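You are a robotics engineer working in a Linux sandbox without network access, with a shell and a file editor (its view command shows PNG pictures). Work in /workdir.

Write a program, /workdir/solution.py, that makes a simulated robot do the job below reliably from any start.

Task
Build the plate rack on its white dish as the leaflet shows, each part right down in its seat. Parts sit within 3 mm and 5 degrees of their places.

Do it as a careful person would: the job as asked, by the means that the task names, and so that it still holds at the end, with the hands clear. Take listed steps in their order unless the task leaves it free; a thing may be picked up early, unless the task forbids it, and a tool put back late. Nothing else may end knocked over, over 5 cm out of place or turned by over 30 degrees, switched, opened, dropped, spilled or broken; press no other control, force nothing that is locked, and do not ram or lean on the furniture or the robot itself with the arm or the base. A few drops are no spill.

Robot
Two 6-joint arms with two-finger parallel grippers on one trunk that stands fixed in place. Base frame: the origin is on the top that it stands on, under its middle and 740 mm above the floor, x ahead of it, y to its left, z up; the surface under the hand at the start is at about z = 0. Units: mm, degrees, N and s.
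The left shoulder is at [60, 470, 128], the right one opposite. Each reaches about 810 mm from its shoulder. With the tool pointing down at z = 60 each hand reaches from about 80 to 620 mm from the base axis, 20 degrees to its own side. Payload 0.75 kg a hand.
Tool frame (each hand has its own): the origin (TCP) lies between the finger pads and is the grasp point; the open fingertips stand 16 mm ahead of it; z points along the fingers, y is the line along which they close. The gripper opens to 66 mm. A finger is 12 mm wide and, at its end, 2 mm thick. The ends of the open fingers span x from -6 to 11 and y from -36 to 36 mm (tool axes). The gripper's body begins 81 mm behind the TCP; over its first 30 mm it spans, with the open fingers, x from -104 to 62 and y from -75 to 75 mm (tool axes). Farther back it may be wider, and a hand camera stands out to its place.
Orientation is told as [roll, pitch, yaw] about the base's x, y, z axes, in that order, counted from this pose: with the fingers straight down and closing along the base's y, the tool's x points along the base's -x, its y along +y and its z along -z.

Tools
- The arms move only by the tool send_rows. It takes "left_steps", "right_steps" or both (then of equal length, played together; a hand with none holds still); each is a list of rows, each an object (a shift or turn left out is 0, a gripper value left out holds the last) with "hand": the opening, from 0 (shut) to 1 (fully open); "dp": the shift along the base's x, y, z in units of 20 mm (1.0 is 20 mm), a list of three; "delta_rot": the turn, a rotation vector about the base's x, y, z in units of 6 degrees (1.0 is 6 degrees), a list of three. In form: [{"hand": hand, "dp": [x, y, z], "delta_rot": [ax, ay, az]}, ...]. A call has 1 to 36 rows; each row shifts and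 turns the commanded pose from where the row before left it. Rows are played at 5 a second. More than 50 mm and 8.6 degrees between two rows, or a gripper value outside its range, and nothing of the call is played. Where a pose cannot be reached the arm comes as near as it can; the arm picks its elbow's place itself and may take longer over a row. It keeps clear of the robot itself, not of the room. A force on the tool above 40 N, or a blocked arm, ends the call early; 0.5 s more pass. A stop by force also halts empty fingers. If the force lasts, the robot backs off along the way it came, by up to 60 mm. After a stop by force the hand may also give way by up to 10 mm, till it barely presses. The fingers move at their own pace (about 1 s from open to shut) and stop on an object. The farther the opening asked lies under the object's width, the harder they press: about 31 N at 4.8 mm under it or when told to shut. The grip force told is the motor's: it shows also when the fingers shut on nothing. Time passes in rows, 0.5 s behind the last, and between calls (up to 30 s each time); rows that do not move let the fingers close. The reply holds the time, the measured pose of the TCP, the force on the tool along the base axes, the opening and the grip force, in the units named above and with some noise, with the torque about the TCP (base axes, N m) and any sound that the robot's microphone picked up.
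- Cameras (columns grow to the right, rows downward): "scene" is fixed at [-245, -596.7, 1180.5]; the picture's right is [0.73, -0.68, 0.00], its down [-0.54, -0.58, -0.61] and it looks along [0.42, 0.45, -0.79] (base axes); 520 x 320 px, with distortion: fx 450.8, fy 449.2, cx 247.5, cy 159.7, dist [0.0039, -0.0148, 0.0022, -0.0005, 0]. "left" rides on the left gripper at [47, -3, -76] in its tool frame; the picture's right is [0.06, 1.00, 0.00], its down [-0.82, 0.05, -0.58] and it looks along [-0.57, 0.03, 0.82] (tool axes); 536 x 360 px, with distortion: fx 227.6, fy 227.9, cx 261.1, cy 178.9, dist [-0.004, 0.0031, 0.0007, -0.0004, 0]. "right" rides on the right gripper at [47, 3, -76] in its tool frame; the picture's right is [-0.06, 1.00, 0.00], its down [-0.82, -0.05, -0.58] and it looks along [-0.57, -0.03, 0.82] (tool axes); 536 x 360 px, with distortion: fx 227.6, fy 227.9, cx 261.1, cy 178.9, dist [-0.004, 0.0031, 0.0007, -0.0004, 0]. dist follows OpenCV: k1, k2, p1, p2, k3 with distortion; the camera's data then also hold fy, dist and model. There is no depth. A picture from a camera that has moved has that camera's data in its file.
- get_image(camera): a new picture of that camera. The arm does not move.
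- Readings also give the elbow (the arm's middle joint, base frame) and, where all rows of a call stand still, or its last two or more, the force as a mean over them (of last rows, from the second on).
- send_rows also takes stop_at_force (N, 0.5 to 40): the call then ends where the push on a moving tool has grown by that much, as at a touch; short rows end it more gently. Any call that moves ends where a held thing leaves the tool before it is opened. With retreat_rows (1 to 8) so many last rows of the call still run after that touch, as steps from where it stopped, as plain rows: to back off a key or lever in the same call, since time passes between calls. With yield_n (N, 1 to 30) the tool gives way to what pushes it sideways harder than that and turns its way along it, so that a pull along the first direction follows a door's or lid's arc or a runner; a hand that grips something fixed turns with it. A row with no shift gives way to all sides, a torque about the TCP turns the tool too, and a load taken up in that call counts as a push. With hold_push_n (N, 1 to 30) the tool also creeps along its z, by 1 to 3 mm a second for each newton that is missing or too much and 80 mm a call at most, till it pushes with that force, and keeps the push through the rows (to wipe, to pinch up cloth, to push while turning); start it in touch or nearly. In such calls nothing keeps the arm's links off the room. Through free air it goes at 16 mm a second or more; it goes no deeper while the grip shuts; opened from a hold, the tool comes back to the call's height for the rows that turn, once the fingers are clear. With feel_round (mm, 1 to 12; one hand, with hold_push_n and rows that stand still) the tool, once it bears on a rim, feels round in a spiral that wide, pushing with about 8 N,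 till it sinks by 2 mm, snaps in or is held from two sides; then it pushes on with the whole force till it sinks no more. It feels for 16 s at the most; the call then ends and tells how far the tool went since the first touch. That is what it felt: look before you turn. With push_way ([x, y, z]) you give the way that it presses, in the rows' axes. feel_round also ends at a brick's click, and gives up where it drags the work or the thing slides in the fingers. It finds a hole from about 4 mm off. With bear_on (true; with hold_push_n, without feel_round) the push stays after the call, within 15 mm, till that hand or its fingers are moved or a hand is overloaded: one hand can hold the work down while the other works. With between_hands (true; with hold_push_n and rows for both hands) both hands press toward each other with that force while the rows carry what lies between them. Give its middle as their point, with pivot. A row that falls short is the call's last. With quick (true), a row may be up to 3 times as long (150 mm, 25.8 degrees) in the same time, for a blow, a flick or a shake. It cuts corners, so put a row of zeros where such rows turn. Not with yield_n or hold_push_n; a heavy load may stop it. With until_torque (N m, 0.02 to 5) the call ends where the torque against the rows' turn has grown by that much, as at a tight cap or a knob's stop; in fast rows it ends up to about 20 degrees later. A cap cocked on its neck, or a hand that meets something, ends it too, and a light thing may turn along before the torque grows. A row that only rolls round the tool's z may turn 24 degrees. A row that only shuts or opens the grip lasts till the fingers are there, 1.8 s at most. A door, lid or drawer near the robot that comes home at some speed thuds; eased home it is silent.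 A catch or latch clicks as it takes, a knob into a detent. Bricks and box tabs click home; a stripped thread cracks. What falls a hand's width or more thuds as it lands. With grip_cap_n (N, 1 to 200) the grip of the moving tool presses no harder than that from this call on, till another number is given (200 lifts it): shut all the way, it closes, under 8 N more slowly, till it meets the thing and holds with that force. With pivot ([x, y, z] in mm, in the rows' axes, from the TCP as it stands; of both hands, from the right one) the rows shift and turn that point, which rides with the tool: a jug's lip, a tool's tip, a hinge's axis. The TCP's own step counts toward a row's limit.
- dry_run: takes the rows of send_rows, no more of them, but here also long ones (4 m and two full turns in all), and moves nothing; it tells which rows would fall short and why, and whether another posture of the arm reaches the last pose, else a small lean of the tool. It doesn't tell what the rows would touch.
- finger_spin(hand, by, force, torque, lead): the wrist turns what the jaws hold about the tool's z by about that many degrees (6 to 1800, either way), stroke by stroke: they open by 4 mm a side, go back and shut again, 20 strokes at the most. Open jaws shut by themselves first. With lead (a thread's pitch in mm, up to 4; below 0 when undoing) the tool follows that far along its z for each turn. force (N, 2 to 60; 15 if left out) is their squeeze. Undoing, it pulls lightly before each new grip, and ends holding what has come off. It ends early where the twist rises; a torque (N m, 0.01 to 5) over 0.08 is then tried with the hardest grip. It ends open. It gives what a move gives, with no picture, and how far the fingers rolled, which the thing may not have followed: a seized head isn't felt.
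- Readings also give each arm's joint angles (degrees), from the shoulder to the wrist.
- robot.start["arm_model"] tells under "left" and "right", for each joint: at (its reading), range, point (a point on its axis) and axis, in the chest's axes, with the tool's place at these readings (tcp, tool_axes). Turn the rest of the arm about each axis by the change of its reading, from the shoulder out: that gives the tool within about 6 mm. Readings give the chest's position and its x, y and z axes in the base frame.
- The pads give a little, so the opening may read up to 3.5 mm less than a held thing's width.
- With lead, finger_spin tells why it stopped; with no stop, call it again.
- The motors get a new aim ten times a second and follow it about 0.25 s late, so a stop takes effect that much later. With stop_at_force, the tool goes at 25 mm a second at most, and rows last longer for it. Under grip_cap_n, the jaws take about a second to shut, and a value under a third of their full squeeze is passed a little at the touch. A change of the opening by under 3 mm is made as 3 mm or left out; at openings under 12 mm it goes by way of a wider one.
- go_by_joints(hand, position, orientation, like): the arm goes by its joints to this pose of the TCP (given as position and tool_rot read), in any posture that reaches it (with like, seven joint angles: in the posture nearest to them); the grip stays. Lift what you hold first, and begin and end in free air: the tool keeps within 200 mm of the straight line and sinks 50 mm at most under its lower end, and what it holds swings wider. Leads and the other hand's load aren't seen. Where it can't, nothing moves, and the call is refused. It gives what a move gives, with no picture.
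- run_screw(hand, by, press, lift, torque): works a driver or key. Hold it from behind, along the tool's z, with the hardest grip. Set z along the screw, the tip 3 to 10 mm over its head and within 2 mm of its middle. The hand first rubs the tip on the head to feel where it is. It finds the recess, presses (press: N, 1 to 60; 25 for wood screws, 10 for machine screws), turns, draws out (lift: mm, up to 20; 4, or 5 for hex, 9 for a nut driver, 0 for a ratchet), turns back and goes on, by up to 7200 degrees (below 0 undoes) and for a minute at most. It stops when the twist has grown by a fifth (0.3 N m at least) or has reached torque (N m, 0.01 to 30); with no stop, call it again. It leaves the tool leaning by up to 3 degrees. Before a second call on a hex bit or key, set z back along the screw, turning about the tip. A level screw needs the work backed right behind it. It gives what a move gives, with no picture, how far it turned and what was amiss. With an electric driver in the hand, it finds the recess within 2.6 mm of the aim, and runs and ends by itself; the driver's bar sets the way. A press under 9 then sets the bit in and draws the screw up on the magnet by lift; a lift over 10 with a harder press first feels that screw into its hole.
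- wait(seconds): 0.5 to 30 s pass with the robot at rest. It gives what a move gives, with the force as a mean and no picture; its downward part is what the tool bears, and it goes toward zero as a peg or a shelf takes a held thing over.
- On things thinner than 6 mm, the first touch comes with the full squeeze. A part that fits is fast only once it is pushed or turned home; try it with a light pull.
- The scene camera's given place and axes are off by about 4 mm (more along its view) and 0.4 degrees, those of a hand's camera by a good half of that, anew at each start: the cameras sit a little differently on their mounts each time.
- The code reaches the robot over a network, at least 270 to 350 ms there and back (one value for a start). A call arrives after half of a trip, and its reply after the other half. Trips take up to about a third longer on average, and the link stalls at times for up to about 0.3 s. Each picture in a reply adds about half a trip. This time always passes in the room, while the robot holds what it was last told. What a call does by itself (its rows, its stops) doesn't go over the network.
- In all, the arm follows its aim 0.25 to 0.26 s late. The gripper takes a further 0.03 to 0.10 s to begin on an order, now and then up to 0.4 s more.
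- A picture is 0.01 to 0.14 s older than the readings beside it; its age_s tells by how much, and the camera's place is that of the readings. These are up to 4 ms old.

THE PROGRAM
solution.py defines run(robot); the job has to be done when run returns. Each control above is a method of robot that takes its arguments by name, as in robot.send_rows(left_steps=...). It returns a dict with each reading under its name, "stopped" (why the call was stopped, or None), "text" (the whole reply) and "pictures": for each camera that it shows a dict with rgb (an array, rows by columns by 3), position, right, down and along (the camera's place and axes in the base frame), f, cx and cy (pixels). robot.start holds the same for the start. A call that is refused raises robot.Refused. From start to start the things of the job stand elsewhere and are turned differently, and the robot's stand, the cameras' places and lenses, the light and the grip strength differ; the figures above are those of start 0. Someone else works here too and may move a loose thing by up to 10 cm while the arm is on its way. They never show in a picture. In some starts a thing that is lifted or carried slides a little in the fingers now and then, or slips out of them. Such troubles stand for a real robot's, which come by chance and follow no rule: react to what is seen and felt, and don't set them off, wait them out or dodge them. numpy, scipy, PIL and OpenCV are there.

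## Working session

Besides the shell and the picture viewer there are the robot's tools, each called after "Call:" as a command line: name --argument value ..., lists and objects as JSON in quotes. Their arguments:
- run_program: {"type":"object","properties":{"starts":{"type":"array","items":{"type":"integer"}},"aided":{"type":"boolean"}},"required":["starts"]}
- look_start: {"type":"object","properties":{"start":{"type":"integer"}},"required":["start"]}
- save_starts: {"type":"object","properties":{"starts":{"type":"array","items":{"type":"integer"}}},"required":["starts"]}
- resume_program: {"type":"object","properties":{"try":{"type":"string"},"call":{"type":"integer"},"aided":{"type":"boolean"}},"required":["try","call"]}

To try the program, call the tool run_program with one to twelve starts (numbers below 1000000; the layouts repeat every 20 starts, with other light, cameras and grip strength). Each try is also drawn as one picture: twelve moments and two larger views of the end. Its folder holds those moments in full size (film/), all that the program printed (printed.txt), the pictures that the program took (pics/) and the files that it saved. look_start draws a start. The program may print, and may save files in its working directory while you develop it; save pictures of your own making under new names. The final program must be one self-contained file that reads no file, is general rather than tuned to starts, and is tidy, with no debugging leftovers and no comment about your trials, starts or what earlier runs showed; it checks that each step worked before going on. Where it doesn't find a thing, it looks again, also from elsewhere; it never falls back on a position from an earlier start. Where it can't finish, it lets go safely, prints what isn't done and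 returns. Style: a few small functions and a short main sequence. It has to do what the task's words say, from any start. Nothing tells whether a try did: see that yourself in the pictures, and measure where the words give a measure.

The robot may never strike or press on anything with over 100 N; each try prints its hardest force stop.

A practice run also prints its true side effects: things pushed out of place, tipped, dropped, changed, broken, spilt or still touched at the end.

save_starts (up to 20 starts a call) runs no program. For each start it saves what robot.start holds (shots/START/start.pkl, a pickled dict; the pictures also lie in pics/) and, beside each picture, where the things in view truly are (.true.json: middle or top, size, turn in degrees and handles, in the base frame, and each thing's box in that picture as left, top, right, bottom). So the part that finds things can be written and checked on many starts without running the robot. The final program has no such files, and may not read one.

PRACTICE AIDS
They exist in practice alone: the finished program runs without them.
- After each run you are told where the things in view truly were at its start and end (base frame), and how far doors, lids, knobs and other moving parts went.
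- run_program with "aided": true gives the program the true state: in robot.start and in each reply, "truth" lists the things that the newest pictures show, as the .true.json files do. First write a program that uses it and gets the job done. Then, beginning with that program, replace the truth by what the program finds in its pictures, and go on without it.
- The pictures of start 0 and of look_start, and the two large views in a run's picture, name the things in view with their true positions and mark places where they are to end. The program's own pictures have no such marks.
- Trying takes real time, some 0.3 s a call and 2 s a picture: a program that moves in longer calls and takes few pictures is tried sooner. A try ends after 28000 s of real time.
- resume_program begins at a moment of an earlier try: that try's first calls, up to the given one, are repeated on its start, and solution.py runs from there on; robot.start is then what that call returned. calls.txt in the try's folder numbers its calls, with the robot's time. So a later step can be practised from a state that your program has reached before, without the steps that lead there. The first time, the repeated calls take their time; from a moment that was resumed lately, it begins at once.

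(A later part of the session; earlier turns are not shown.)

```bash
cd /workdir; ls; ls src; wc -l src/*; cat src/a_geometry* src/b_shapes*
```

```text
ba.pkl
ba.py
build.py
cams.pkl
core0.py
crop.py
ds
ds.py
e1.py
e2.py
e3.py
e4.py
e5.py
e6.py
e7.py
err.py
ev.py
exp1.py
fake.py
fr.py
hp.py
j2.py
j3.py
j4.py
j5.py
jlog.py
leaf2.py
lg.sh
lib1.py
log.pkl
m0.py
mont.py
old
pics
plot.py
poses.py
prog.py
raw.py
rc.py
replay.py
rp.py
rp2.py
runs
shapes0.py
sheet.py
shots
solution.py
src
start0
sub.py
survey.py
sv.py
t10.py
t11.py
t12.py
t13.py
t14.py
t15.py
t2.py
t3.py
t4.py
t5.py
t6.py
t7.py
t8.py
t9.py
t_det.py
t_survey.py
u1.py
u2.py
u3.py
u4.py
u5.py
u6.py
u7.py
u8.py
v
viz.py
w1.py
w2.py
w3.py
x1.py
x2.py
x3.py
x4.py
x5.py
x6.py
x7.py
x8.py
x9.py
y1.py
z1.py
z2.py
z3.py
z4.py
a_geometry.py
b_shapes.py
c_vision.py
d_arm.py
da_seats.py
e_scene.py
f_moves.py
g_skills.py
z_debug.py
  101 src/a_geometry.py
  167 src/b_shapes.py
  284 src/c_vision.py
  200 src/d_arm.py
  116 src/da_seats.py
  223 src/e_scene.py
  161 src/f_moves.py
  336 src/g_skills.py
  105 src/z_debug.py
 1693 total
"""Builds the plate rack on its dish in the leaflet's order: bars, rails, hoops, pegs, cup, divider.

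Every thing has an edge model that is matched in the hand cameras' pictures.  One Kalman filter holds
the poses of all things together with the errors of both arms, so each picture both places the things
and calibrates the arm that took it.  Units are mm and radians, unless a name says degrees.
"""
from collections import namedtuple
from functools import lru_cache
from itertools import chain, islice, product

import cv2
import numpy as np
from scipy.linalg import block_diag
from scipy.spatial.transform import Rotation

AXES = np.eye(3)
BOARD_TOP = 16.0
RANDOM = np.random.default_rng(0)


class Trouble(Exception):
    """A step did not work; the text says what was seen or felt."""


class Impasse(Exception):
    """The job cannot be finished; the text says why."""


def first(entry):
    return entry[0]


# ---------------------------------------------------------------- poses

def pose(position, rotation=AXES):
    T = np.eye(4)
    T[:3, :3], T[:3, 3] = rotation, position
    return T


def at(x=0, y=0, z=0, roll=0, pitch=0, yaw=0):
    """A pose from a position and three angles in degrees."""
    return pose((x, y, z), Rotation.from_euler("xyz", [roll, pitch, yaw], degrees=True).as_matrix())


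def pointing_down(*args, **kwargs):
    """A tool pose, with the angles counted from fingers straight down."""
    return at(*args, **kwargs) @ at(pitch=180)


def framed(position, axes):
    """A pose from three axes that are only nearly square."""
    u, _, vt = np.linalg.svd(np.transpose(axes))
    return pose(position, u @ vt)


def inv(T):
    return pose(-T[:3, :3].T @ T[:3, 3], T[:3, :3].T)


def apply(T, points):
    return points @ T[:3, :3].T + T[:3, 3]


def raised(T, height):
    return pose((0, 0, height)) @ T


def pose_of(twist):
    return pose(twist[:3], cv2.Rodrigues(np.array(twist[3:], float))[0])


def twist_of(T):
    return np.r_[T[:3, 3], Rotation.from_matrix(T[:3, :3]).as_rotvec()]


def step_between(a, b):
    """The shift and the turn, both in base axes, that lead from pose a to pose b."""
    return twist_of(pose(b[:3, 3] - a[:3, 3], b[:3, :3] @ a[:3, :3].T))


def stepped(T, step):
    return pose(T[:3, 3] + step[:3], pose_of(step)[:3, :3] @ T[:3, :3])


def adjoint(T):
    """The matrix that takes a twist from the frame T to the frame that T is given in."""
    (x, y, z), R = T[:3, 3], T[:3, :3]
    return np.block([[R, np.array([[0, -z, y], [z, 0, -x], [-y, x, 0]]) @ R], [0 * R, R]])


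def spread(mm, degrees, frame=np.eye(4)):
    """The covariance of a twist with these deviations along and about the axes of a frame."""
    root = adjoint(frame) * np.r_[np.ones(3) * mm, np.ones(3) * np.radians(degrees)]
    return root @ root.T


def unit(vectors):
    return vectors / (np.linalg.norm(vectors, axis=-1, keepdims=True) + 1e-12)


# ---------------------------------------------------------------- shapes

WOOD, TEAL, PALE_TEAL, BLUE, WHITE, GREY, MIRROR, HOLE = range(8)


def spaced(a, b, step):
    a, b = np.array(a, float), np.array(b, float)
    length = np.linalg.norm(b - a)
    count, margin = max(1, round(length / step)), min(1 / length, 0.4)
    return a + (margin + (1 - 2 * margin) * (np.arange(count) + 0.5) / count)[:, None] * (b - a)


def edge_rows(points, way, face_a, face_b, colour, radius=0, width=0):
    """Edge samples, one a row: point, direction, normals of its two faces, colour, a rod's radius and width."""
    vectors = [np.broadcast_to(v, points.shape) for v in (points, way, face_a, face_b)]
    return np.hstack(vectors + [np.tile([colour, radius, width], (len(points), 1))])


def box_edges(boxes, colour, steps=(4, 3, 4), above=-1.0):
    """The outer edges of a solid made of boxes (x0, x1, y0, y1, z0, z1)."""
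    boxes = np.reshape(boxes, (-1, 3, 2)).astype(float)
    rows = []
    for box, i, side_j, side_k in product(boxes, range(3), (0, 1), (0, 1)):
        j, k = (i + 1) % 3, (i + 2) % 3
        ends = np.zeros((2, 3))
        ends[:, i], ends[:, j], ends[:, k] = box[i], box[j, side_j], box[k, side_k]
        points, a, b = spaced(*ends, steps[i]), AXES[j] * (2 * side_j - 1), AXES[k] * (2 * side_k - 1)
        buried = np.min([box_distance(points + 0.1 * way, boxes) for way in (a + b, a - b, b - a)], axis=0) == 0
        rows.append(edge_rows(points[~buried & (points[:, 2] > above)], AXES[i], a, b, colour))
    return np.vstack(rows)


def rod_edges(path, radius, colour, width=0):
    """The two sides of a rod; with a width, each side only counts where the other one is seen too."""
    return np.vstack([edge_rows(spaced(a, b, 4), side * unit(np.subtract(b, a)), 0, 0, colour, radius, width)
                      for a, b in zip(path, path[1:]) for side in (1, -1)])


def ring_edges(centre, radius, colour, slopes=(90, 180), count=12):
    """A level circle between two faces, whose normals rise from the outward way by these degrees."""
    angles = (np.arange(count) + 0.5) * 2 * np.pi / count
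    out = np.c_[np.cos(angles), np.sin(angles), 0 * angles]
    faces = [np.cos(slope) * out + np.sin(slope) * AXES[2] for slope in np.radians(slopes)]
    return edge_rows(centre + radius * out, np.cross(AXES[2], out), *faces, colour)


def tip_edges(centre, radius, colour):
    """The outline of an upright rod's rounded end."""
    rows = ring_edges(centre, 0, colour, count=16)
    return edge_rows(rows[:, :3], rows[:, 3:6], 0, 0, colour, radius)


def box_distance(points, boxes):
    """How far each point lies from the nearest box."""
    outside = np.maximum(boxes[:, :, 0] - points[:, None], points[:, None] - boxes[:, :, 1])
    return np.linalg.norm(np.maximum(outside, 0), axis=2).min(axis=1)


def walls(x, y, thickness, z0, z1, shift=0.0):
    """Four boxes round an opening of half sizes x and y, shifted along y."""
    X, y0, y1 = x + thickness, shift - y, shift + y
    return [(-X, X, y0 - thickness, y0, z0, z1), (-X, X, y1, y1 + thickness, z0, z1),
            (-X, -x, y0, y1, z0, z1), (x, X, y0, y1, z0, z1)]


class Shape:
    """Edges to match in pictures, and boxes that hide what is behind them; the origin is under the middle."""

    def __init__(self, edges, boxes):
        self.edges = np.vstack(edges)
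        self.boxes = np.reshape(boxes, (-1, 3, 2)).astype(float)
        self.size = self.boxes[:, :, 1].max(axis=0) - self.boxes[:, :, 0].min(axis=0)

    def plus(self, other, T):
        """This shape together with another at a pose that is square to its axes."""
        edges = other.edges[::2] @ block_diag(*[T[:3, :3].T] * 4, AXES) + np.r_[T[:3, 3], np.zeros(12)]
        boxes = np.sort(T[:3, :3] @ other.boxes + T[:3, 3:])
        return Shape([self.edges, edges], np.vstack([self.boxes, boxes]))


DISH_FLOOR, BAR_FRAMES, CUP_FRAME = 6.0, (-61.0, 139.0), -133.2
BAR_NOTCH, BAR_HOLE, RAIL_NOTCH, RAIL_HOLES = 46.0, 80.0, 100.0, np.arange(-75.0, 76, 30)


def dish_shape():
    frames = [box for y in BAR_FRAMES for box in walls(96.3, 9.75, 3.74, DISH_FLOOR, 14, y)]
    frames += walls(66, 28.85, 3.74, DISH_FLOOR, 14, CUP_FRAME)
    return Shape([box_edges(frames, BLUE, (5, 1.7, 4), DISH_FLOOR + 1.5)], frames + walls(102.4, 171, 8.6, 0, 13.8))


def beam_shape(x, y, whole, notched, notch, gap, holes, radius):
    """A wooden beam: one layer of it is whole, the other has two notches, and its top has holes."""
    spans = [(-x, -notch - gap), (gap - notch, notch - gap), (notch + gap, x)]
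    boxes = [(-x, x, -y, y, *whole)] + [(*span, -y, y, *notched) for span in spans]
    return Shape([box_edges(boxes, WOOD)] + [ring_edges(hole, radius, HOLE) for hole in holes], boxes)


def hoop_shape():
    """The steel of the top looks grey, while the legs mirror what is round them."""
    bend = [(36 + 10 * np.sin(a), 0, 86 + 10 * np.cos(a)) for a in np.radians([0, 30, 60, 90])]
    edges = [rod_edges([(-x, y, z) for x, y, z in bend[::-1]] + bend, 2.9, GREY, 5.8)]
    boxes = [(-40, 40, -2.3, 2.3, 93.7, 98.3)]
    for x in (-46, 46):
        edges += [rod_edges([(x, 0, 86), (x, 0, 3)], 2.9, MIRROR), tip_edges((x, 0, 3), 2.9, MIRROR)]
        boxes.append((x - 2.3, x + 2.3, -2.3, 2.3, 0, 90))
    return Shape(edges, boxes)


def cup_shape():
    sides = walls(62.25, 25.25, 2.75, 0, 85)
    ribs = [(x - 1.75, x + 1.75, y - 2.25, y + 2.25, 0, 82.9) for x in (-4.5, 4.5) for y in (-23, 23)]
    sides.append((-62.25, 62.25, -25.25, 25.25, 0, 3.5))
    return Shape([box_edges(sides, TEAL), box_edges(ribs, TEAL, (1.5,) * 3, 82.7)], sides + ribs)


def peg_shape():
    ends = [ring_edges((0, 0, 55 + up * z), radius, PALE_TEAL, up * np.array(slopes), 20)
            for up in (-1, 1) for z, radius, slopes in ((55, 3.8, (90, 45)), (53.8, 5, (45, 0)))]
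    return Shape([rod_edges([(0, 0, 1), (0, 0, 109)], 5, PALE_TEAL)] + ends, [(-3.5, 3.5, -3.5, 3.5, 0, 110)])


def block_shape(colour, *boxes, steps=(4, 3, 4)):
    return Shape([box_edges(boxes, colour, steps)], boxes)


SHAPES = {
    "dish": dish_shape(),
    "bar": beam_shape(95, 9, (0, 25.4), (25.4, 40), BAR_NOTCH, 8.36, [(x, 0, 39.5) for x in (-80, 80)], 5.35),
    "rail": beam_shape(125, 8, (10.3, 36), (0, 10.3), RAIL_NOTCH, 9.6, [(x, 0, 35.25) for x in RAIL_HOLES], 3.45),
    "hoop": hoop_shape(),
    "peg": peg_shape(),
    "cup": cup_shape(),
    "divider": block_shape(WHITE, (-24.5, 24.5, -2, 2, 0, 100), steps=(4, 0.6, 4)),
    "hoop stand": block_shape(WOOD, *[(x - 8.2, x + 8.2, -108.4, 108.4, 0, 31) for x in (-45.8, 45.8)]),
    "peg stand": block_shape(WOOD, (-95, 95, -10, 10, 0, 31)),
    "divider stand": block_shape(WOOD, (-31, 31, -8.9, 8.9, 0, 19.8)),
}
STANDS = {"hoop stand": ("hoop", 27, [at(0, y, 4) for y in range(-90, 91, 36)]),
          "peg stand": ("peg", 27, [at(x, 0, 4) for x in range(-72, 73, 48)]),
          "divider stand": ("divider", 20, [at()])}
LIES = {"bar": [(0, 0), (90, 0), (180, 0), (0, 90)], "rail": [(0, 0), (90, 0), (180, 0), (0, 90)],
        "cup": [(0, 0), (90, 0), (180, 0), (0, 90)], "peg": [(0, 0), (90, 0)], "hoop": [(90, 0)], "divider": [(90, 0)]}


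def resting(kind, roll=0, pitch=0):
    """The pose of a thing that rests on z = 0 with its middle over the origin, turned as one of its LIES tells."""
    size, turn = SHAPES[kind].size, at(roll=roll, pitch=pitch)
    return raised(turn @ at(z=-size[2] / 2), abs(turn[2, :3]) @ size / 2)


def finger_hulls(opening):
    """The corners of the two fingers and their knuckles in the tool frame."""
    back = [(-27, 6.5, -54), (-27, 25, -54), (19, 19, -35)]
    finger = back + [(7.5, 0, 17), (-2.5, 0, 17), (7.5, 2, 17), (19, 4, -35)]
    knuckle = back + [(26.7, 5, -47), (26.4, 23, -45), (27, 25, -50), (24, 24.5, -57), (18, 26, -67), (18, 6, -67)]
    return [np.add(hull, (0, opening / 2, 0)) * (1, side, 1) for hull in (finger, knuckle) for side in (1, -1)]


def hand_boxes(opening):
    """Boxes that hold the fingers, the gripper's body and its camera, in the tool frame."""
    slices = [(-6, 11, 4, 11, 17), (-7, 11, 6, 5, 11), (-9, 12, 8, -1, 5), (-11, 13, 10, -8, -1),
              (-15, 16, 14, -20, -8), (-20, 19, 19, -35, -20), (-30, 28, 26, -81, -35)]
    fingers = [(x0, x1, *sorted([side * opening / 2, side * (opening / 2 + thick)]), z0, z1)
               for x0, x1, thick, z0, z1 in slices for side in (1, -1)]
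    return np.reshape(fingers + [(-104, 62, -75, 75, -240, -81), (30, 72, -25, 25, -120, -66)], (-1, 3, 2))
```

```bash
cd /workdir; cat src/c_vision* src/d_arm*
```

```text
# ---------------------------------------------------------------- pictures

EDGE_BIAS = 0.5


def soft(x, width):
    return 1 / (1 + np.exp(-np.clip(x / width, -30, 30)))


def white_of(rgb):
    """The level of a picture's brightest tenth, with the tint of its brightest greys that aren't overexposed."""
    colours = cv2.GaussianBlur(rgb, (0, 0), 2).reshape(-1, 3).astype(np.float32)
    low, high = colours.min(axis=1), colours.max(axis=1)
    grey = (high < 240) & (low > 0.72 * high)
    tint = np.median(colours[grey & (low >= np.percentile(low[grey], 90))], axis=0)
    return tint * np.percentile(low, 95) / tint.min()


def colour_maps(image):
    """For each colour of edge, how well each pixel of a white-balanced picture fits it."""
    red, green, blue = np.moveaxis(image, 2, 0)
    wood = soft(green - blue - 0.72 * (red - green), 0.006) * soft(red - blue - 0.25 * green - 0.03, 0.012)
    teal = soft(0.74 * green - red - 0.01, 0.012)
    pale_teal = soft(0.9 * green - red - 0.005, 0.012)
    frame = soft(blue - 1.06 * red - 0.01, 0.012) * (1 - teal) * soft(blue - 0.2, 0.03)
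    lit, neutral = soft(green - 0.18, 0.03) * (1 - teal), soft(0.15 * green + 0.015 - abs(red - blue), 0.012)
    white = np.maximum(soft(image.min(axis=2) - 0.42, 0.05) * (1 - wood), 0.8 * lit * neutral)
    grey = lit * soft(0.25 * green + 0.01 - abs(red - blue), 0.02)
    mirror = np.maximum(grey, 0.75 * soft(red - 0.12, 0.025))
    return np.array([wood, teal, pale_teal, frame, white, grey, mirror, wood], np.float32)


def contrast(step, level):
    """From 0 to 1: how clear an edge is that has this step of colour at this brightness."""
    return step ** 2 / (step ** 2 + (0.07 * (level + 0.25)) ** 2) * (0.6 + 0.4 * step / (step + 0.15))


class View:
    """A hand camera's picture, with the arm's joint readings at that moment."""

    def __init__(self, picture, arm):
        self.lens, self.arm, self.q = picture, arm, arm.q
        self.image = cv2.GaussianBlur(picture["rgb"].astype(np.float32), (0, 0), 0.5) / arm.white
        self.colours = colour_maps(self.image)
        self.free = np.pad(np.ones(np.subtract(self.image.shape[:2], 6), np.uint8), 3)
        self.free = self.free_of([apply(inv(arm.mount()), hull) for hull in finger_hulls(arm.opening)], 6)

    def camera(self):
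        return self.arm.tool(self.q) @ self.arm.mount()

    def pixels(self, points):
        lens, depth = self.lens, np.maximum(points[..., 2], 3)
        a, b = np.clip(points[..., 0] / depth, -20, 20), np.clip(points[..., 1] / depth, -20, 20)
        (k1, k2, p1, p2, _), r = lens["dist"], np.minimum(a * a + b * b, 3)
        bulge = 1 + k1 * r + k2 * r * r
        return np.stack([(a * (bulge + 2 * (p1 * b + p2 * a)) + p2 * r) * lens["f"] + lens["cx"],
                         (b * (bulge + 2 * (p1 * b + p2 * a)) + p1 * r) * lens["fy"] + lens["cy"]], axis=-1)

    def cells(self, pixels):
        """The row and column of each pixel, kept within the picture."""
        cells = np.clip(pixels.round().astype(int), 0, np.subtract(self.free.shape[::-1], 1))
        return cells[..., 1], cells[..., 0]

    def free_of(self, hulls, margin):
        """The mask of usable pixels without those near these convex solids (camera frame)."""
        covered = np.zeros_like(self.free)
        for hull in hulls:
            cv2.fillConvexPoly(covered, cv2.convexHull(self.pixels(hull).round().astype(np.int32)), 1)
        return self.free * (1 - cv2.dilate(covered, np.ones((2 * margin + 1,) * 2, np.uint8)))


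def outline(edges, T):
    """Edge samples at one or many poses in the camera frame: points, outward normals, facing?, crease?"""
    point, way, a, b = (edges[:, i:i + 3] @ np.swapaxes(T[..., :3, :3], -1, -2) for i in (0, 3, 6, 9))
    point = point + T[..., None, :3, 3]
    ray, radius = unit(point), edges[:, 13]
    normal = np.cross(way, ray)
    seen_a, seen_b = -(a * ray).sum(-1), -(b * ray).sum(-1)
    apart = 400 * np.linalg.norm(normal, axis=-1) / np.linalg.norm(point, axis=-1)
    facing = ((np.maximum(seen_a, seen_b) > 0.05) | (radius > 0)) & (apart > 0.2 + np.arange(len(edges)) * 0.618 % 0.8)
    normal = unit(normal) * np.where((normal * (a + b)).sum(-1, keepdims=True) < 0, -1, 1)
    return point + normal * radius[:, None], normal, facing, np.minimum(seen_a, seen_b) > 0.03


def hidden(points, boxes, T, grow):
    """Which points (camera frame) lie behind the boxes of a thing at pose T."""
    eye, rays = inv(T)[:3, 3], (points @ T[:3, :3] + 1e-9)[:, None]
    t0, t1 = (boxes[:, :, 0] - grow - eye) / rays, (boxes[:, :, 1] + grow - eye) / rays
    enter, leave = np.minimum(t0, t1).max(axis=2), np.maximum(t0, t1).min(axis=2)
    end = 1 - (1 + 3 * max(grow, 0)) / np.linalg.norm(rays, axis=2)
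    return ((enter < leave) & (enter > 0) & (enter < end)).any(axis=1)


def visible_edges(view, shape, T, others):
    """A shape's unhidden samples: pixels, normals, crease?, colours, pixel widths, pixel shifts per twist."""
    points, normals, facing, crease = outline(shape.edges, T)
    pixels = view.pixels(points)
    keep = np.flatnonzero(facing & (points[:, 2] > 20) & (view.free[view.cells(pixels)] > 0))
    for boxes, place, grow in [(shape.boxes, T, -0.3)] + [(other.boxes, place, 0.3) for other, place in others]:
        if len(keep):
            keep = keep[~hidden(points[keep], boxes, place, grow)]
    widths = np.linalg.norm(pixels - view.pixels(points - normals * shape.edges[:, 14:]), axis=1)[keep]
    points, normals = points[keep], unit(normals[keep, :2])
    slope = np.c_[normals, -(normals * points[:, :2]).sum(1) / points[:, 2]] * view.lens["f"] / points[:, 2:]
    slope = slope @ T[:3, :3]
    shifts = np.c_[slope, np.cross(apply(inv(T), points), slope)]
    return pixels[keep], normals, crease[keep], shape.edges[keep, 12].astype(int), widths, shifts


def single_edges(view, pixels, normals, crease, colours, reach):
    """Along each sample's normal, in half pixels: the offsets of picture edges and how well they suit it."""
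    offsets = np.arange(-reach - 2, reach + 2.1, 0.5)

    def profile(image, aside=0):
        spots = (pixels + aside * normals[:, ::-1] * (-1, 1))[:, None] + offsets[:, None] * normals[:, None]
        return cv2.remap(image, spots.astype(np.float32), None, cv2.INTER_LINEAR, borderMode=cv2.BORDER_REPLICATE)

    shade = sum(profile(view.image, aside) for aside in (-1, 0, 1)) / 3
    change = shade[:, 2:] - shade[:, :-2]
    step = cv2.GaussianBlur(np.linalg.norm(change, axis=2), (3, 1), 0)
    before, step, after = step[:, 2:-4], step[:, 3:-3], step[:, 4:-2]
    fits = sum(profile(view.colours[c]) * (colours == c)[:, None] for c in set(colours))
    inner, outer = fits[:, 1:-7], fits[:, 7:-1]
    suits = np.where(crease[:, None], np.maximum(inner, outer) * (0.3 + 0.7 * np.minimum(inner, outer)),
                     inner * (1 - 0.4 * outer))
    suits = np.where((colours == HOLE)[:, None], inner * (change[:, 3:-3].sum(axis=2) < 0), suits)
    suits = suits * ((step > before) & (step >= after)) * profile(view.free)[:, 4:-4]
    fine = 0.25 * np.clip((before - after) / np.minimum(before - 2 * step + after, -1e-6), -1, 1)
    return offsets[4:-4] + fine, suits * contrast(step, shade[:, 4:-4].mean(axis=2))


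def edges_across(view, pixels, normals, crease, colours, widths, reach):
    """Like single_edges, but a sample with a width suits much less where no edge faces it that far off."""
    offsets, suits = single_edges(view, pixels, normals, crease, colours, reach)
    rod = widths > 0
    if rod.any():
        opposite = (pixels - widths[:, None] * normals)[rod], -normals[rod], crease[rod], colours[rod]
        other = cv2.dilate(single_edges(view, *opposite, reach)[1][:, ::-1], np.ones((1, 5)))
        suits[rod] *= 0.35 + 0.85 * np.minimum(other / 0.3, 1)
    return offsets, suits


def met_edges(suits, moves, blur):
    """For each row of pixel moves, one for each sample: how many samples then lie on an edge that suits them."""
    table = cv2.GaussianBlur(cv2.dilate(suits.astype(np.float32), np.ones((1, int(2 * blur) | 1))), (0, 1), blur)
    columns = np.clip((2 * moves).round().astype(int) + table.shape[1] // 2, 0, table.shape[1] - 1)
    return table[np.arange(len(table)), columns].sum(axis=1)


def coarse_twist(shifts, root, suits, reach):
    """A random search within the covariance root @ root.T for the twist that meets the most edges."""
    some = RANDOM.permutation(len(shifts))[:300]
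    modes = root @ np.linalg.svd(shifts[some] @ root, full_matrices=False)[2][:8].T
    tries = RANDOM.normal(size=(100 * reach, modes.shape[1]))
    for width in (0.4, 0.25, 0.15, 0.1):
        scores = met_edges(suits[some], tries @ (shifts[some] @ modes).T, reach / 5) - 0.5 * (tries ** 2).sum(axis=1)
        best = tries[np.argsort(-scores)[:25]]
        tries = np.vstack([best, np.repeat(best, reach, 0) + width * RANDOM.normal(size=(25 * reach, len(best.T)))])
    return modes @ best[0]


def neighbouring_twist(twist, origin, prior, information, shifts, suits, reach):
    """The best twist along the ways that change each of its numbers at the least cost, to leave a wrong edge."""
    ways = np.linalg.inv(np.linalg.inv(prior) + information)
    ways /= np.percentile(np.abs(shifts @ ways), 98, axis=0) + 1e-9
    tries = twist + (np.arange(-reach, reach + 1)[:, None, None] * ways.T).reshape(-1, len(twist))
    scores = met_edges(suits, (tries - origin) @ shifts.T, 1.5)
    return tries[np.argmax(scores - 0.25 * (tries @ np.linalg.inv(prior) * tries).sum(axis=1))]


def fine_twist(twist, prior, shifts, offsets, suits, widths):
    """Draws the samples to the edges near them; gives the twist, the information on it and each sample's score."""
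    for width in widths:
        votes = suits * np.exp(-0.5 * ((offsets - (shifts @ twist)[:, None]) / width) ** 2)
        weights = 1 / (votes.sum(axis=1) + 0.15)
        information = shifts.T @ (shifts * (weights * votes.sum(axis=1))[:, None])
        pull = shifts.T @ (weights * (votes * offsets).sum(axis=1))
        twist = prior @ np.linalg.solve(np.eye(len(prior)) + information @ prior, pull)
    return twist, information, votes.max(axis=1)


def last_twist(twist, prior, shifts, offsets, suits, owners):
    """Like fine_twist, but light and blur may make each thing's outline seem a little swollen or shrunk."""
    size, swell = len(twist), EDGE_BIAS ** 2 * np.eye(owners.shape[1])
    twist, full, scores = fine_twist(np.r_[twist, 0 * owners[0]], block_diag(prior, swell), np.c_[shifts, owners],
                                     offsets, suits, (1.5, 1.2, 1, 0.8, 0.8))
    shared = full[:size, size:] @ np.linalg.solve(full[size:, size:] + np.linalg.inv(swell), full[size:, :size])
    return twist[:size], full[:size, :size] - shared, scores


def grade(scores, shifts):
    """How well samples match: their mean, but less if those that fix the place along one of the axes don't."""
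    if len(scores) < 10:
        return 0.0
    share = unit(shifts[:, :3]) ** 2
    share /= share.max(axis=0) + 0.01
    return min(scores.mean(), 1.5 * ((scores @ share + 0.8) / (share.sum(axis=0) + 2)).min())


def match(view, group, prior, others):
    """Fits (shape, pose in the camera frame) pairs to a picture, starting from a joint covariance.

    Gives their twists, the information that the picture holds on these, and each one's grade and sample count.
    """
    twist, root, reach = np.zeros(len(prior)), np.linalg.cholesky(prior), None
    while reach != 3:
        placed = [(shape, T @ pose_of(part)) for (shape, T), part in zip(group, twist.reshape(-1, 6))]
        found = [visible_edges(view, *placed[k], placed[:k] + placed[k + 1:] + others) for k in range(len(group))]
        owner = np.concatenate([np.full(len(edges[0]), k) for k, edges in enumerate(found)])
        if len(owner) < 6:
            return 0 * twist, 0 * prior, np.zeros(len(group)), np.zeros(len(group))
        *samples, own_shifts = map(np.concatenate, zip(*found))
        shifts = (np.eye(len(group))[owner][:, :, None] * own_shifts[:, None]).reshape(len(owner), -1)
        doubt = np.percentile(np.linalg.norm(shifts @ root, axis=1), 90)
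        reach = int(np.clip(4 * doubt + 1, 12, 36)) if reach is None else 12 if reach > 12 else 3
        (offsets, suits), origin = edges_across(view, *samples, reach), twist
        data = prior, shifts, offsets + (shifts @ origin)[:, None], suits
        if reach > 3:
            twist = twist + coarse_twist(shifts, root * min(1.5, reach / (3 * doubt)), suits, reach)
            twist, information, _ = fine_twist(twist, *data, (2.5, 2, 1.5))
            for _ in range(3):
                twist = neighbouring_twist(twist, origin, prior, information, shifts, suits, 10)
                twist, information, _ = fine_twist(twist, *data, (1.5, 1.2))
    twist, information, scores = last_twist(twist, *data, np.eye(len(group))[owner])
    grades = [grade(scores[owner == k], own_shifts[owner == k]) for k in range(len(group))]
    return twist, information, np.array(grades), np.bincount(owner, minlength=len(group))


def edge_evidence(view, colour):
    """For twelve directions of the outward normal: is there an edge of this colour near each pixel?"""
    dx, dy = (cv2.Sobel(view.image, -1, *order) / 8 for order in ((1, 0), (0, 1)))
    xx, xy, yy = ((a * b) @ np.ones(3, np.float32) for a, b in ((dx, dx), (dx, dy), (dy, dy)))
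    clear, doubled = contrast(0.8 * np.sqrt(xx + yy), view.image[..., 1]), np.arctan2(2 * xy, xx - yy)
    maps = []
    for angle in np.arange(12, dtype=np.float32) * np.float32(np.pi / 6):
        inner, outer = (np.roll(view.colours[colour], (round(k * np.sin(angle)), round(k * np.cos(angle))), (0, 1))
                        for k in (2, -2))
        maps.append(cv2.dilate(clear * (np.cos(doubled - 2 * angle) > 0.7) * inner * (1 - 0.4 * outer), None,
                               iterations=3))
    return maps


def coloured_poses(view, edges, layers, attitude, free):
    """Of all places and turns on the table near the camera, those that put these samples on their colours."""
    into_camera, reach = inv(view.camera()), np.linalg.norm(edges[:, :2], axis=1).max()
    spots = np.mgrid[60:660:5, -580:580:5, 0:1].reshape(3, -1).T @ into_camera[:3, :3].T
    middles = spots + apply(into_camera @ attitude, edges[:, :3].mean(axis=0))
    rows, columns = view.cells(view.pixels(middles))
    spots = spots[(np.linalg.norm(middles, axis=1) < 450) & (rows > 0) & (rows < 300)
                  & (columns > 0) & (columns < free.shape[1] - 1)].astype(np.float32)
    turns = np.array([into_camera @ at(yaw=yaw) @ attitude for yaw in np.arange(0, 360, np.clip(300 / reach, 3, 6))])
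    worth = free * np.where([cv2.dilate(layer, None, iterations=3) > 0.4 for layer in view.colours], 2, -3)
    turn, spot = np.indices((len(turns), len(spots))).reshape(2, -1)
    credit = np.zeros(len(turn), np.int16)
    for point, layer in zip(edges[:30, :3], layers):
        offsets = (turns @ np.r_[point, 1])[:, :3].astype(np.float32)
        credit += worth[layer][view.cells(view.pixels(offsets[turn] + spots[spot]))]
        keep = credit >= min(np.percentile(credit, 55 if len(credit) > 3000 else 0), credit.max() - 4)
        turn, spot, credit = turn[keep], spot[keep], credit[keep]
    keep = np.argsort(-credit)[:2000]
    poses = turns[turn[keep]]
    poses[:, :3, 3] += spots[spot[keep]]
    return poses


def likely_poses(view, shape, attitude, free, count=3):
    """Scans a picture for a shape that rests in this attitude; gives the best (score, pose) pairs."""
    edges = RANDOM.permutation(shape.edges[shape.edges[:, 12] != HOLE])[:160]
    colours, layer = np.unique(edges[:, 12].astype(int), return_inverse=True)
    telling = edges[np.argsort(edges[:, 12] == MIRROR, kind="stable")]
    poses = coloured_poses(view, telling, telling[:, 12].astype(int), attitude, free)
    evidence = np.array([edge_evidence(view, colour) for colour in colours])
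    points, normals, facing, _ = outline(edges, poses)
    cells = view.cells(view.pixels(points))
    direction = np.round(np.arctan2(normals[..., 1], normals[..., 0]) * 6 / np.pi).astype(int) % 12
    scores = (facing * free[cells] * (evidence[(layer, direction) + cells] - 0.25)).sum(axis=1) / facing.sum(axis=1)
    best, middles = [], points.mean(axis=1)
    for _ in range(count):
        k = scores.argmax()
        best.append((scores[k], view.camera() @ poses[k]))
        scores[np.linalg.norm(middles - middles[k], axis=1) < 15] = -1
    return best


# ---------------------------------------------------------------- arms

JOINTS = [0, 1, 3, 4, 5, 6]
FULL_OPENING, EMPTY = 66.0, 0.5
PADS = at(z=10)
BASE, OFFSET, SAG, GAIN, DRIFT, MOUNT = range(6)
ARM_DOUBT = np.array([[6, 6, 4, *np.radians([1.0, 1.0, 1.5])],
                      np.radians([2.5] * 6),
                      np.radians([0, 0.4, 0.6, 0.8, 0.8, 0]),
                      [0.01] * 6,
                      [0.8, 0.8, 0.8, *np.radians([0.2] * 3)],
                      [2, 2, 2, *np.radians([0.3] * 3)]])
DEAD_BAND = np.radians([0.16, 0.28, 0.45, 0.13, 0.2, 0.13])
DEAD_BAND_PER_LOAD, GIVE_PER_LOAD = np.radians([[0, 0.07, 0, 0, 0, 0], [0, 0.14, 0.09, 0.8, 0, 0]])


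def eased(count):
    """Fractions of a way that starts and ends gently."""
    return (1 - np.cos(np.arange(1, count + 1) * np.pi / count)) / 2


class Arm:
    """One arm: its readings, a model of where its tool truly is, and moves that allow for joint friction."""

    def __init__(self, robot, side, slot):
        start, self.robot, self.side, self.slot = robot.start, robot, side, slot
        model, chest = start["arm_model"][side], framed(start["chest position"], start["chest axes"])
        self.zero, self.limits = (np.radians(model[key])[JOINTS] for key in ("at", "range"))
        self.hinges = apply(chest, np.array(model["point"])[JOINTS])
        self.axes = unit(np.array(model["axis"])[JOINTS] @ chest[:3, :3].T)
        self.home = chest @ framed(model["tcp"], model["tool_axes"])
        self.error, self.load = np.zeros((6, 6)), 0.0
        self.move, self.held, self.origin = None, None, None
        self.read(start)
        self.way, self.last_seen_from = np.zeros(6), self.chain(self.q)[0]
        self.command = self.aim(self.q)
        self.camera_place = inv(self.last_seen_from) @ self.camera_of(start["pictures"][side])
        self.white = white_of(start["pictures"][side]["rgb"])

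    @staticmethod
    def camera_of(picture):
        return framed(picture["position"], [picture[axis] for axis in ("right", "down", "along")])

    def read(self, reply):
        told = pointing_down(*reply[self.side + "_position"], *reply[self.side + "_tool_rot"])
        self.q = self.invert(self.chain, told, np.radians(reply[self.side + "_joint angles"])[JOINTS])[0]
        self.opening, self.push = reply[self.side + "_opening"], reply[self.side + "_ft_force"][2]

    def chain(self, q):
        """The tool's pose at these joint angles and the twist of each joint, as a column."""
        T, axes, hinges = np.eye(4), [], []
        for axis, hinge, angle in zip(self.axes, self.hinges, q - self.zero):
            axes.append(T[:3, :3] @ axis)
            hinges.append(apply(T, hinge))
            turn = cv2.Rodrigues(axis * angle)[0]
            T = T @ pose(hinge - turn @ hinge, turn)
        return T @ self.home, np.c_[np.cross(hinges, axes), axes].T, hinges

    def weight_torques(self, q):
        """What the links' weight and the load put on each joint, in N m."""
        T, twists, hinges = self.chain(q)
        masses = [(0.8, (hinges[1] + hinges[2]) / 2, 2), (0.8, (hinges[2] + hinges[4]) / 2, 3),
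                  (0.9, apply(T, -110 * AXES[2]), 6), (self.load, T[:3, 3], 6)]
        return sum(-9.81e-3 * kg * (twists[2] + twists[3] * y - twists[4] * x) * (np.arange(6) < joints)
                   for kg, (x, y, _), joints in masses)

    def true_chain(self, q):
        """Like chain, with the arm's errors as far as they are known."""
        error, foot = self.error, pose(self.hinges[0])
        T, twists, _ = self.chain(q + error[OFFSET] + error[SAG] * self.weight_torques(q)
                                  + error[GAIN] * (q - self.zero))
        stand = foot @ pose_of(error[BASE]) @ inv(foot)
        return stand @ T @ pose_of(error[DRIFT]), adjoint(stand) @ twists

    def tool(self, q=None):
        return self.true_chain(self.q if q is None else q)[0]

    def mount(self):
        return self.camera_place @ pose_of(self.error[MOUNT])

    def twists(self, q, size, camera=False):
        """How the tool, or its camera, moves with each number of the filter's state."""
        T, joints = self.true_chain(q)
        matrix = np.zeros((6, size))
        matrix[:, self.slot] = np.hstack([adjoint(pose(self.hinges[0])), joints, joints * self.weight_torques(q),
                                          joints * (q - self.zero), adjoint(T), adjoint(T @ self.mount()) * camera])
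        return matrix

    def correct(self, change):
        self.error += change.reshape(6, 6)

    @staticmethod
    def invert(chain, goal, q):
        """Joint angles near q that bring the tool to the goal, and whether they get it there."""
        weight = np.array([1, 1, 1, 200, 200, 200])
        for _ in range(25):
            T, twists = chain(q)[:2]
            miss = step_between(T, goal) * weight
            if np.linalg.norm(miss) < 0.01:
                return q, True
            slope = adjoint(pose(-T[:3, 3])) @ twists * weight[:, None]
            step = np.linalg.solve(slope.T @ slope + 4 * np.eye(6), slope.T @ miss)
            q = (q + step * min(1, 0.5 / np.abs(step).max()) + np.pi) % (2 * np.pi) - np.pi
        return q, False

    def solve(self, goal, margin=3, seed=None):
        """The readings at which the tool truly is at the goal, or None if that is not well within reach."""
        if seed is None:
            x, y, _ = apply(goal, -200 * AXES[2]) - self.hinges[1]
            seed = np.array([-np.arctan2(y, x), 0.2, 1.3, 0, 1.5, 0])
            seed[5] = np.arctan2(*(inv(goal) @ self.chain(seed)[0])[1::-1, 0])
        q, there = self.invert(self.true_chain, goal, seed)
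        room = np.minimum(q - self.limits[:, 0], self.limits[:, 1] - q) - np.radians([0, 0, 22, 0, 0, 0])
        return q if there and np.degrees(room.min()) > margin else None

    def picture(self):
        picture = self.robot.get_image(camera=self.side)["pictures"][self.side]
        self.q = self.invert(self.chain, self.camera_of(picture) @ inv(self.camera_place), self.q)[0]
        return View(picture, self)

    def send(self, rows, **options):
        """Plays rows; tells why the robot stopped them, if it did, which puts its command where the tool is."""
        for first in range(0, len(rows), 36):
            reply = self.robot.send_rows(**{self.side + "_steps": rows[first:first + 36]}, **options)
            self.read(reply)
            if options: LOG('send', options, [l for l in reply['text'].splitlines() if 'went' in l], reply[self.side+'_ft_force'])
            if reply["stopped"]:
                self.command, self.way = self.chain(self.q)[0], np.zeros(6)
                return reply["stopped"]
        return None

    def aim(self, q):
        """The pose to command for these readings, allowing for the arm's sag and each joint's friction."""
        load = self.weight_torques(q)
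        return self.chain(q - GIVE_PER_LOAD * load + self.way * (DEAD_BAND + DEAD_BAND_PER_LOAD * abs(load)))[0]

    def follow(self, path):
        """Plays joint readings, one a row; a share of what the tool misses the last by is allowed for from now on."""
        rows = []
        for before, q in zip([self.q] + path, path):
            self.way = np.clip(self.way + np.clip((q - before) / np.radians(0.04), -0.6, 0.6), -1, 1)
            last, self.command = self.command, self.aim(q)
            step = step_between(last, self.command) / np.repeat([20, np.radians(6)], 3)
            count = int(max(np.linalg.norm(step[:3]) / 2.4, np.linalg.norm(step[3:]) / 1.4)) + 1
            rows += [{"dp": (step[:3] / count).tolist(), "delta_rot": (step[3:] / count).tolist()}] * count
        stopped = self.send(rows)
        if stopped:
            raise Trouble(f"the {self.side} arm was stopped: {stopped}")
        miss = step_between(self.chain(path[-1])[0], self.chain(self.q)[0])
        self.command = stepped(self.command, 0.6 * miss / max(1, np.linalg.norm(miss[:3]) / 5))

    def slide(self, goal, speed=8.0):
        """Moves the tool straight to the goal, at so many mm a row."""
        start, q, path = self.tool(), self.q, []
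        step = step_between(start, goal)
        for part in eased(int(max(np.linalg.norm(step[:3]), 200 * np.linalg.norm(step[3:])) / speed) + 5):
            q, there = self.invert(self.true_chain, stepped(start, part * step), q)
            if not there:
                raise Trouble(f"the {self.side} arm cannot reach that far")
            path.append(q)
        self.follow(path)

    def settle(self, goal, points=np.zeros(3), within=1.0):
        """Slides again and again until these points of the tool frame are where the goal puts them."""
        for tries in range(7):
            miss = np.linalg.norm((apply(self.tool(), points) - apply(goal, points)) * (1, 1, 0.5), axis=-1).max()
            LOG('  settle', (apply(self.tool(), points) - apply(goal, points)).ravel())
            if miss < within + 0.1 * tries ** 2:
                return
            self.slide(goal)
        raise Trouble(f"the {self.side} arm stays {miss:.1f} mm off its aim")

    def sink_to(self, goal, points):
        """Like settle, but the tool doesn't go back up, since it would then swerve on its further way down."""
        for tries in range(6):
            self.slide(raised(goal, min(0, self.tool()[2, 3] - goal[2, 3] - 0.3)))
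            miss = apply(self.tool(), points) - apply(goal, points)
            LOG('  sink', miss.ravel())
            if np.linalg.norm(miss[:, :2], axis=1).max() < 0.9 + 0.15 * tries or miss[:, 2].min() < -3:
                return

    def feel_down(self):
        """Has the robot feel round for a hole under what it holds and press it in."""
        if not self.send([{}] * 5, hold_push_n=9, push_way=[0, 0, -1], feel_round=2.5):
            self.touch_down(35, 1.4, 2)

    def touch_down(self, depth, step, force):
        """Goes down by this depth at the most, so many mm a row, till it meets this force."""
        rows = [{"dp": [0, 0, -step / 20]}] * round(depth / step)
        self.command = raised(self.command, -step * len(rows))
        self.send(rows, stop_at_force=force)

    def set_opening(self, opening):
        if abs(opening - self.opening) > 1:
            self.send([{"hand": opening / FULL_OPENING}] * 2)

    def close(self):
        self.send([{"hand": 0.0}] * 3)
```

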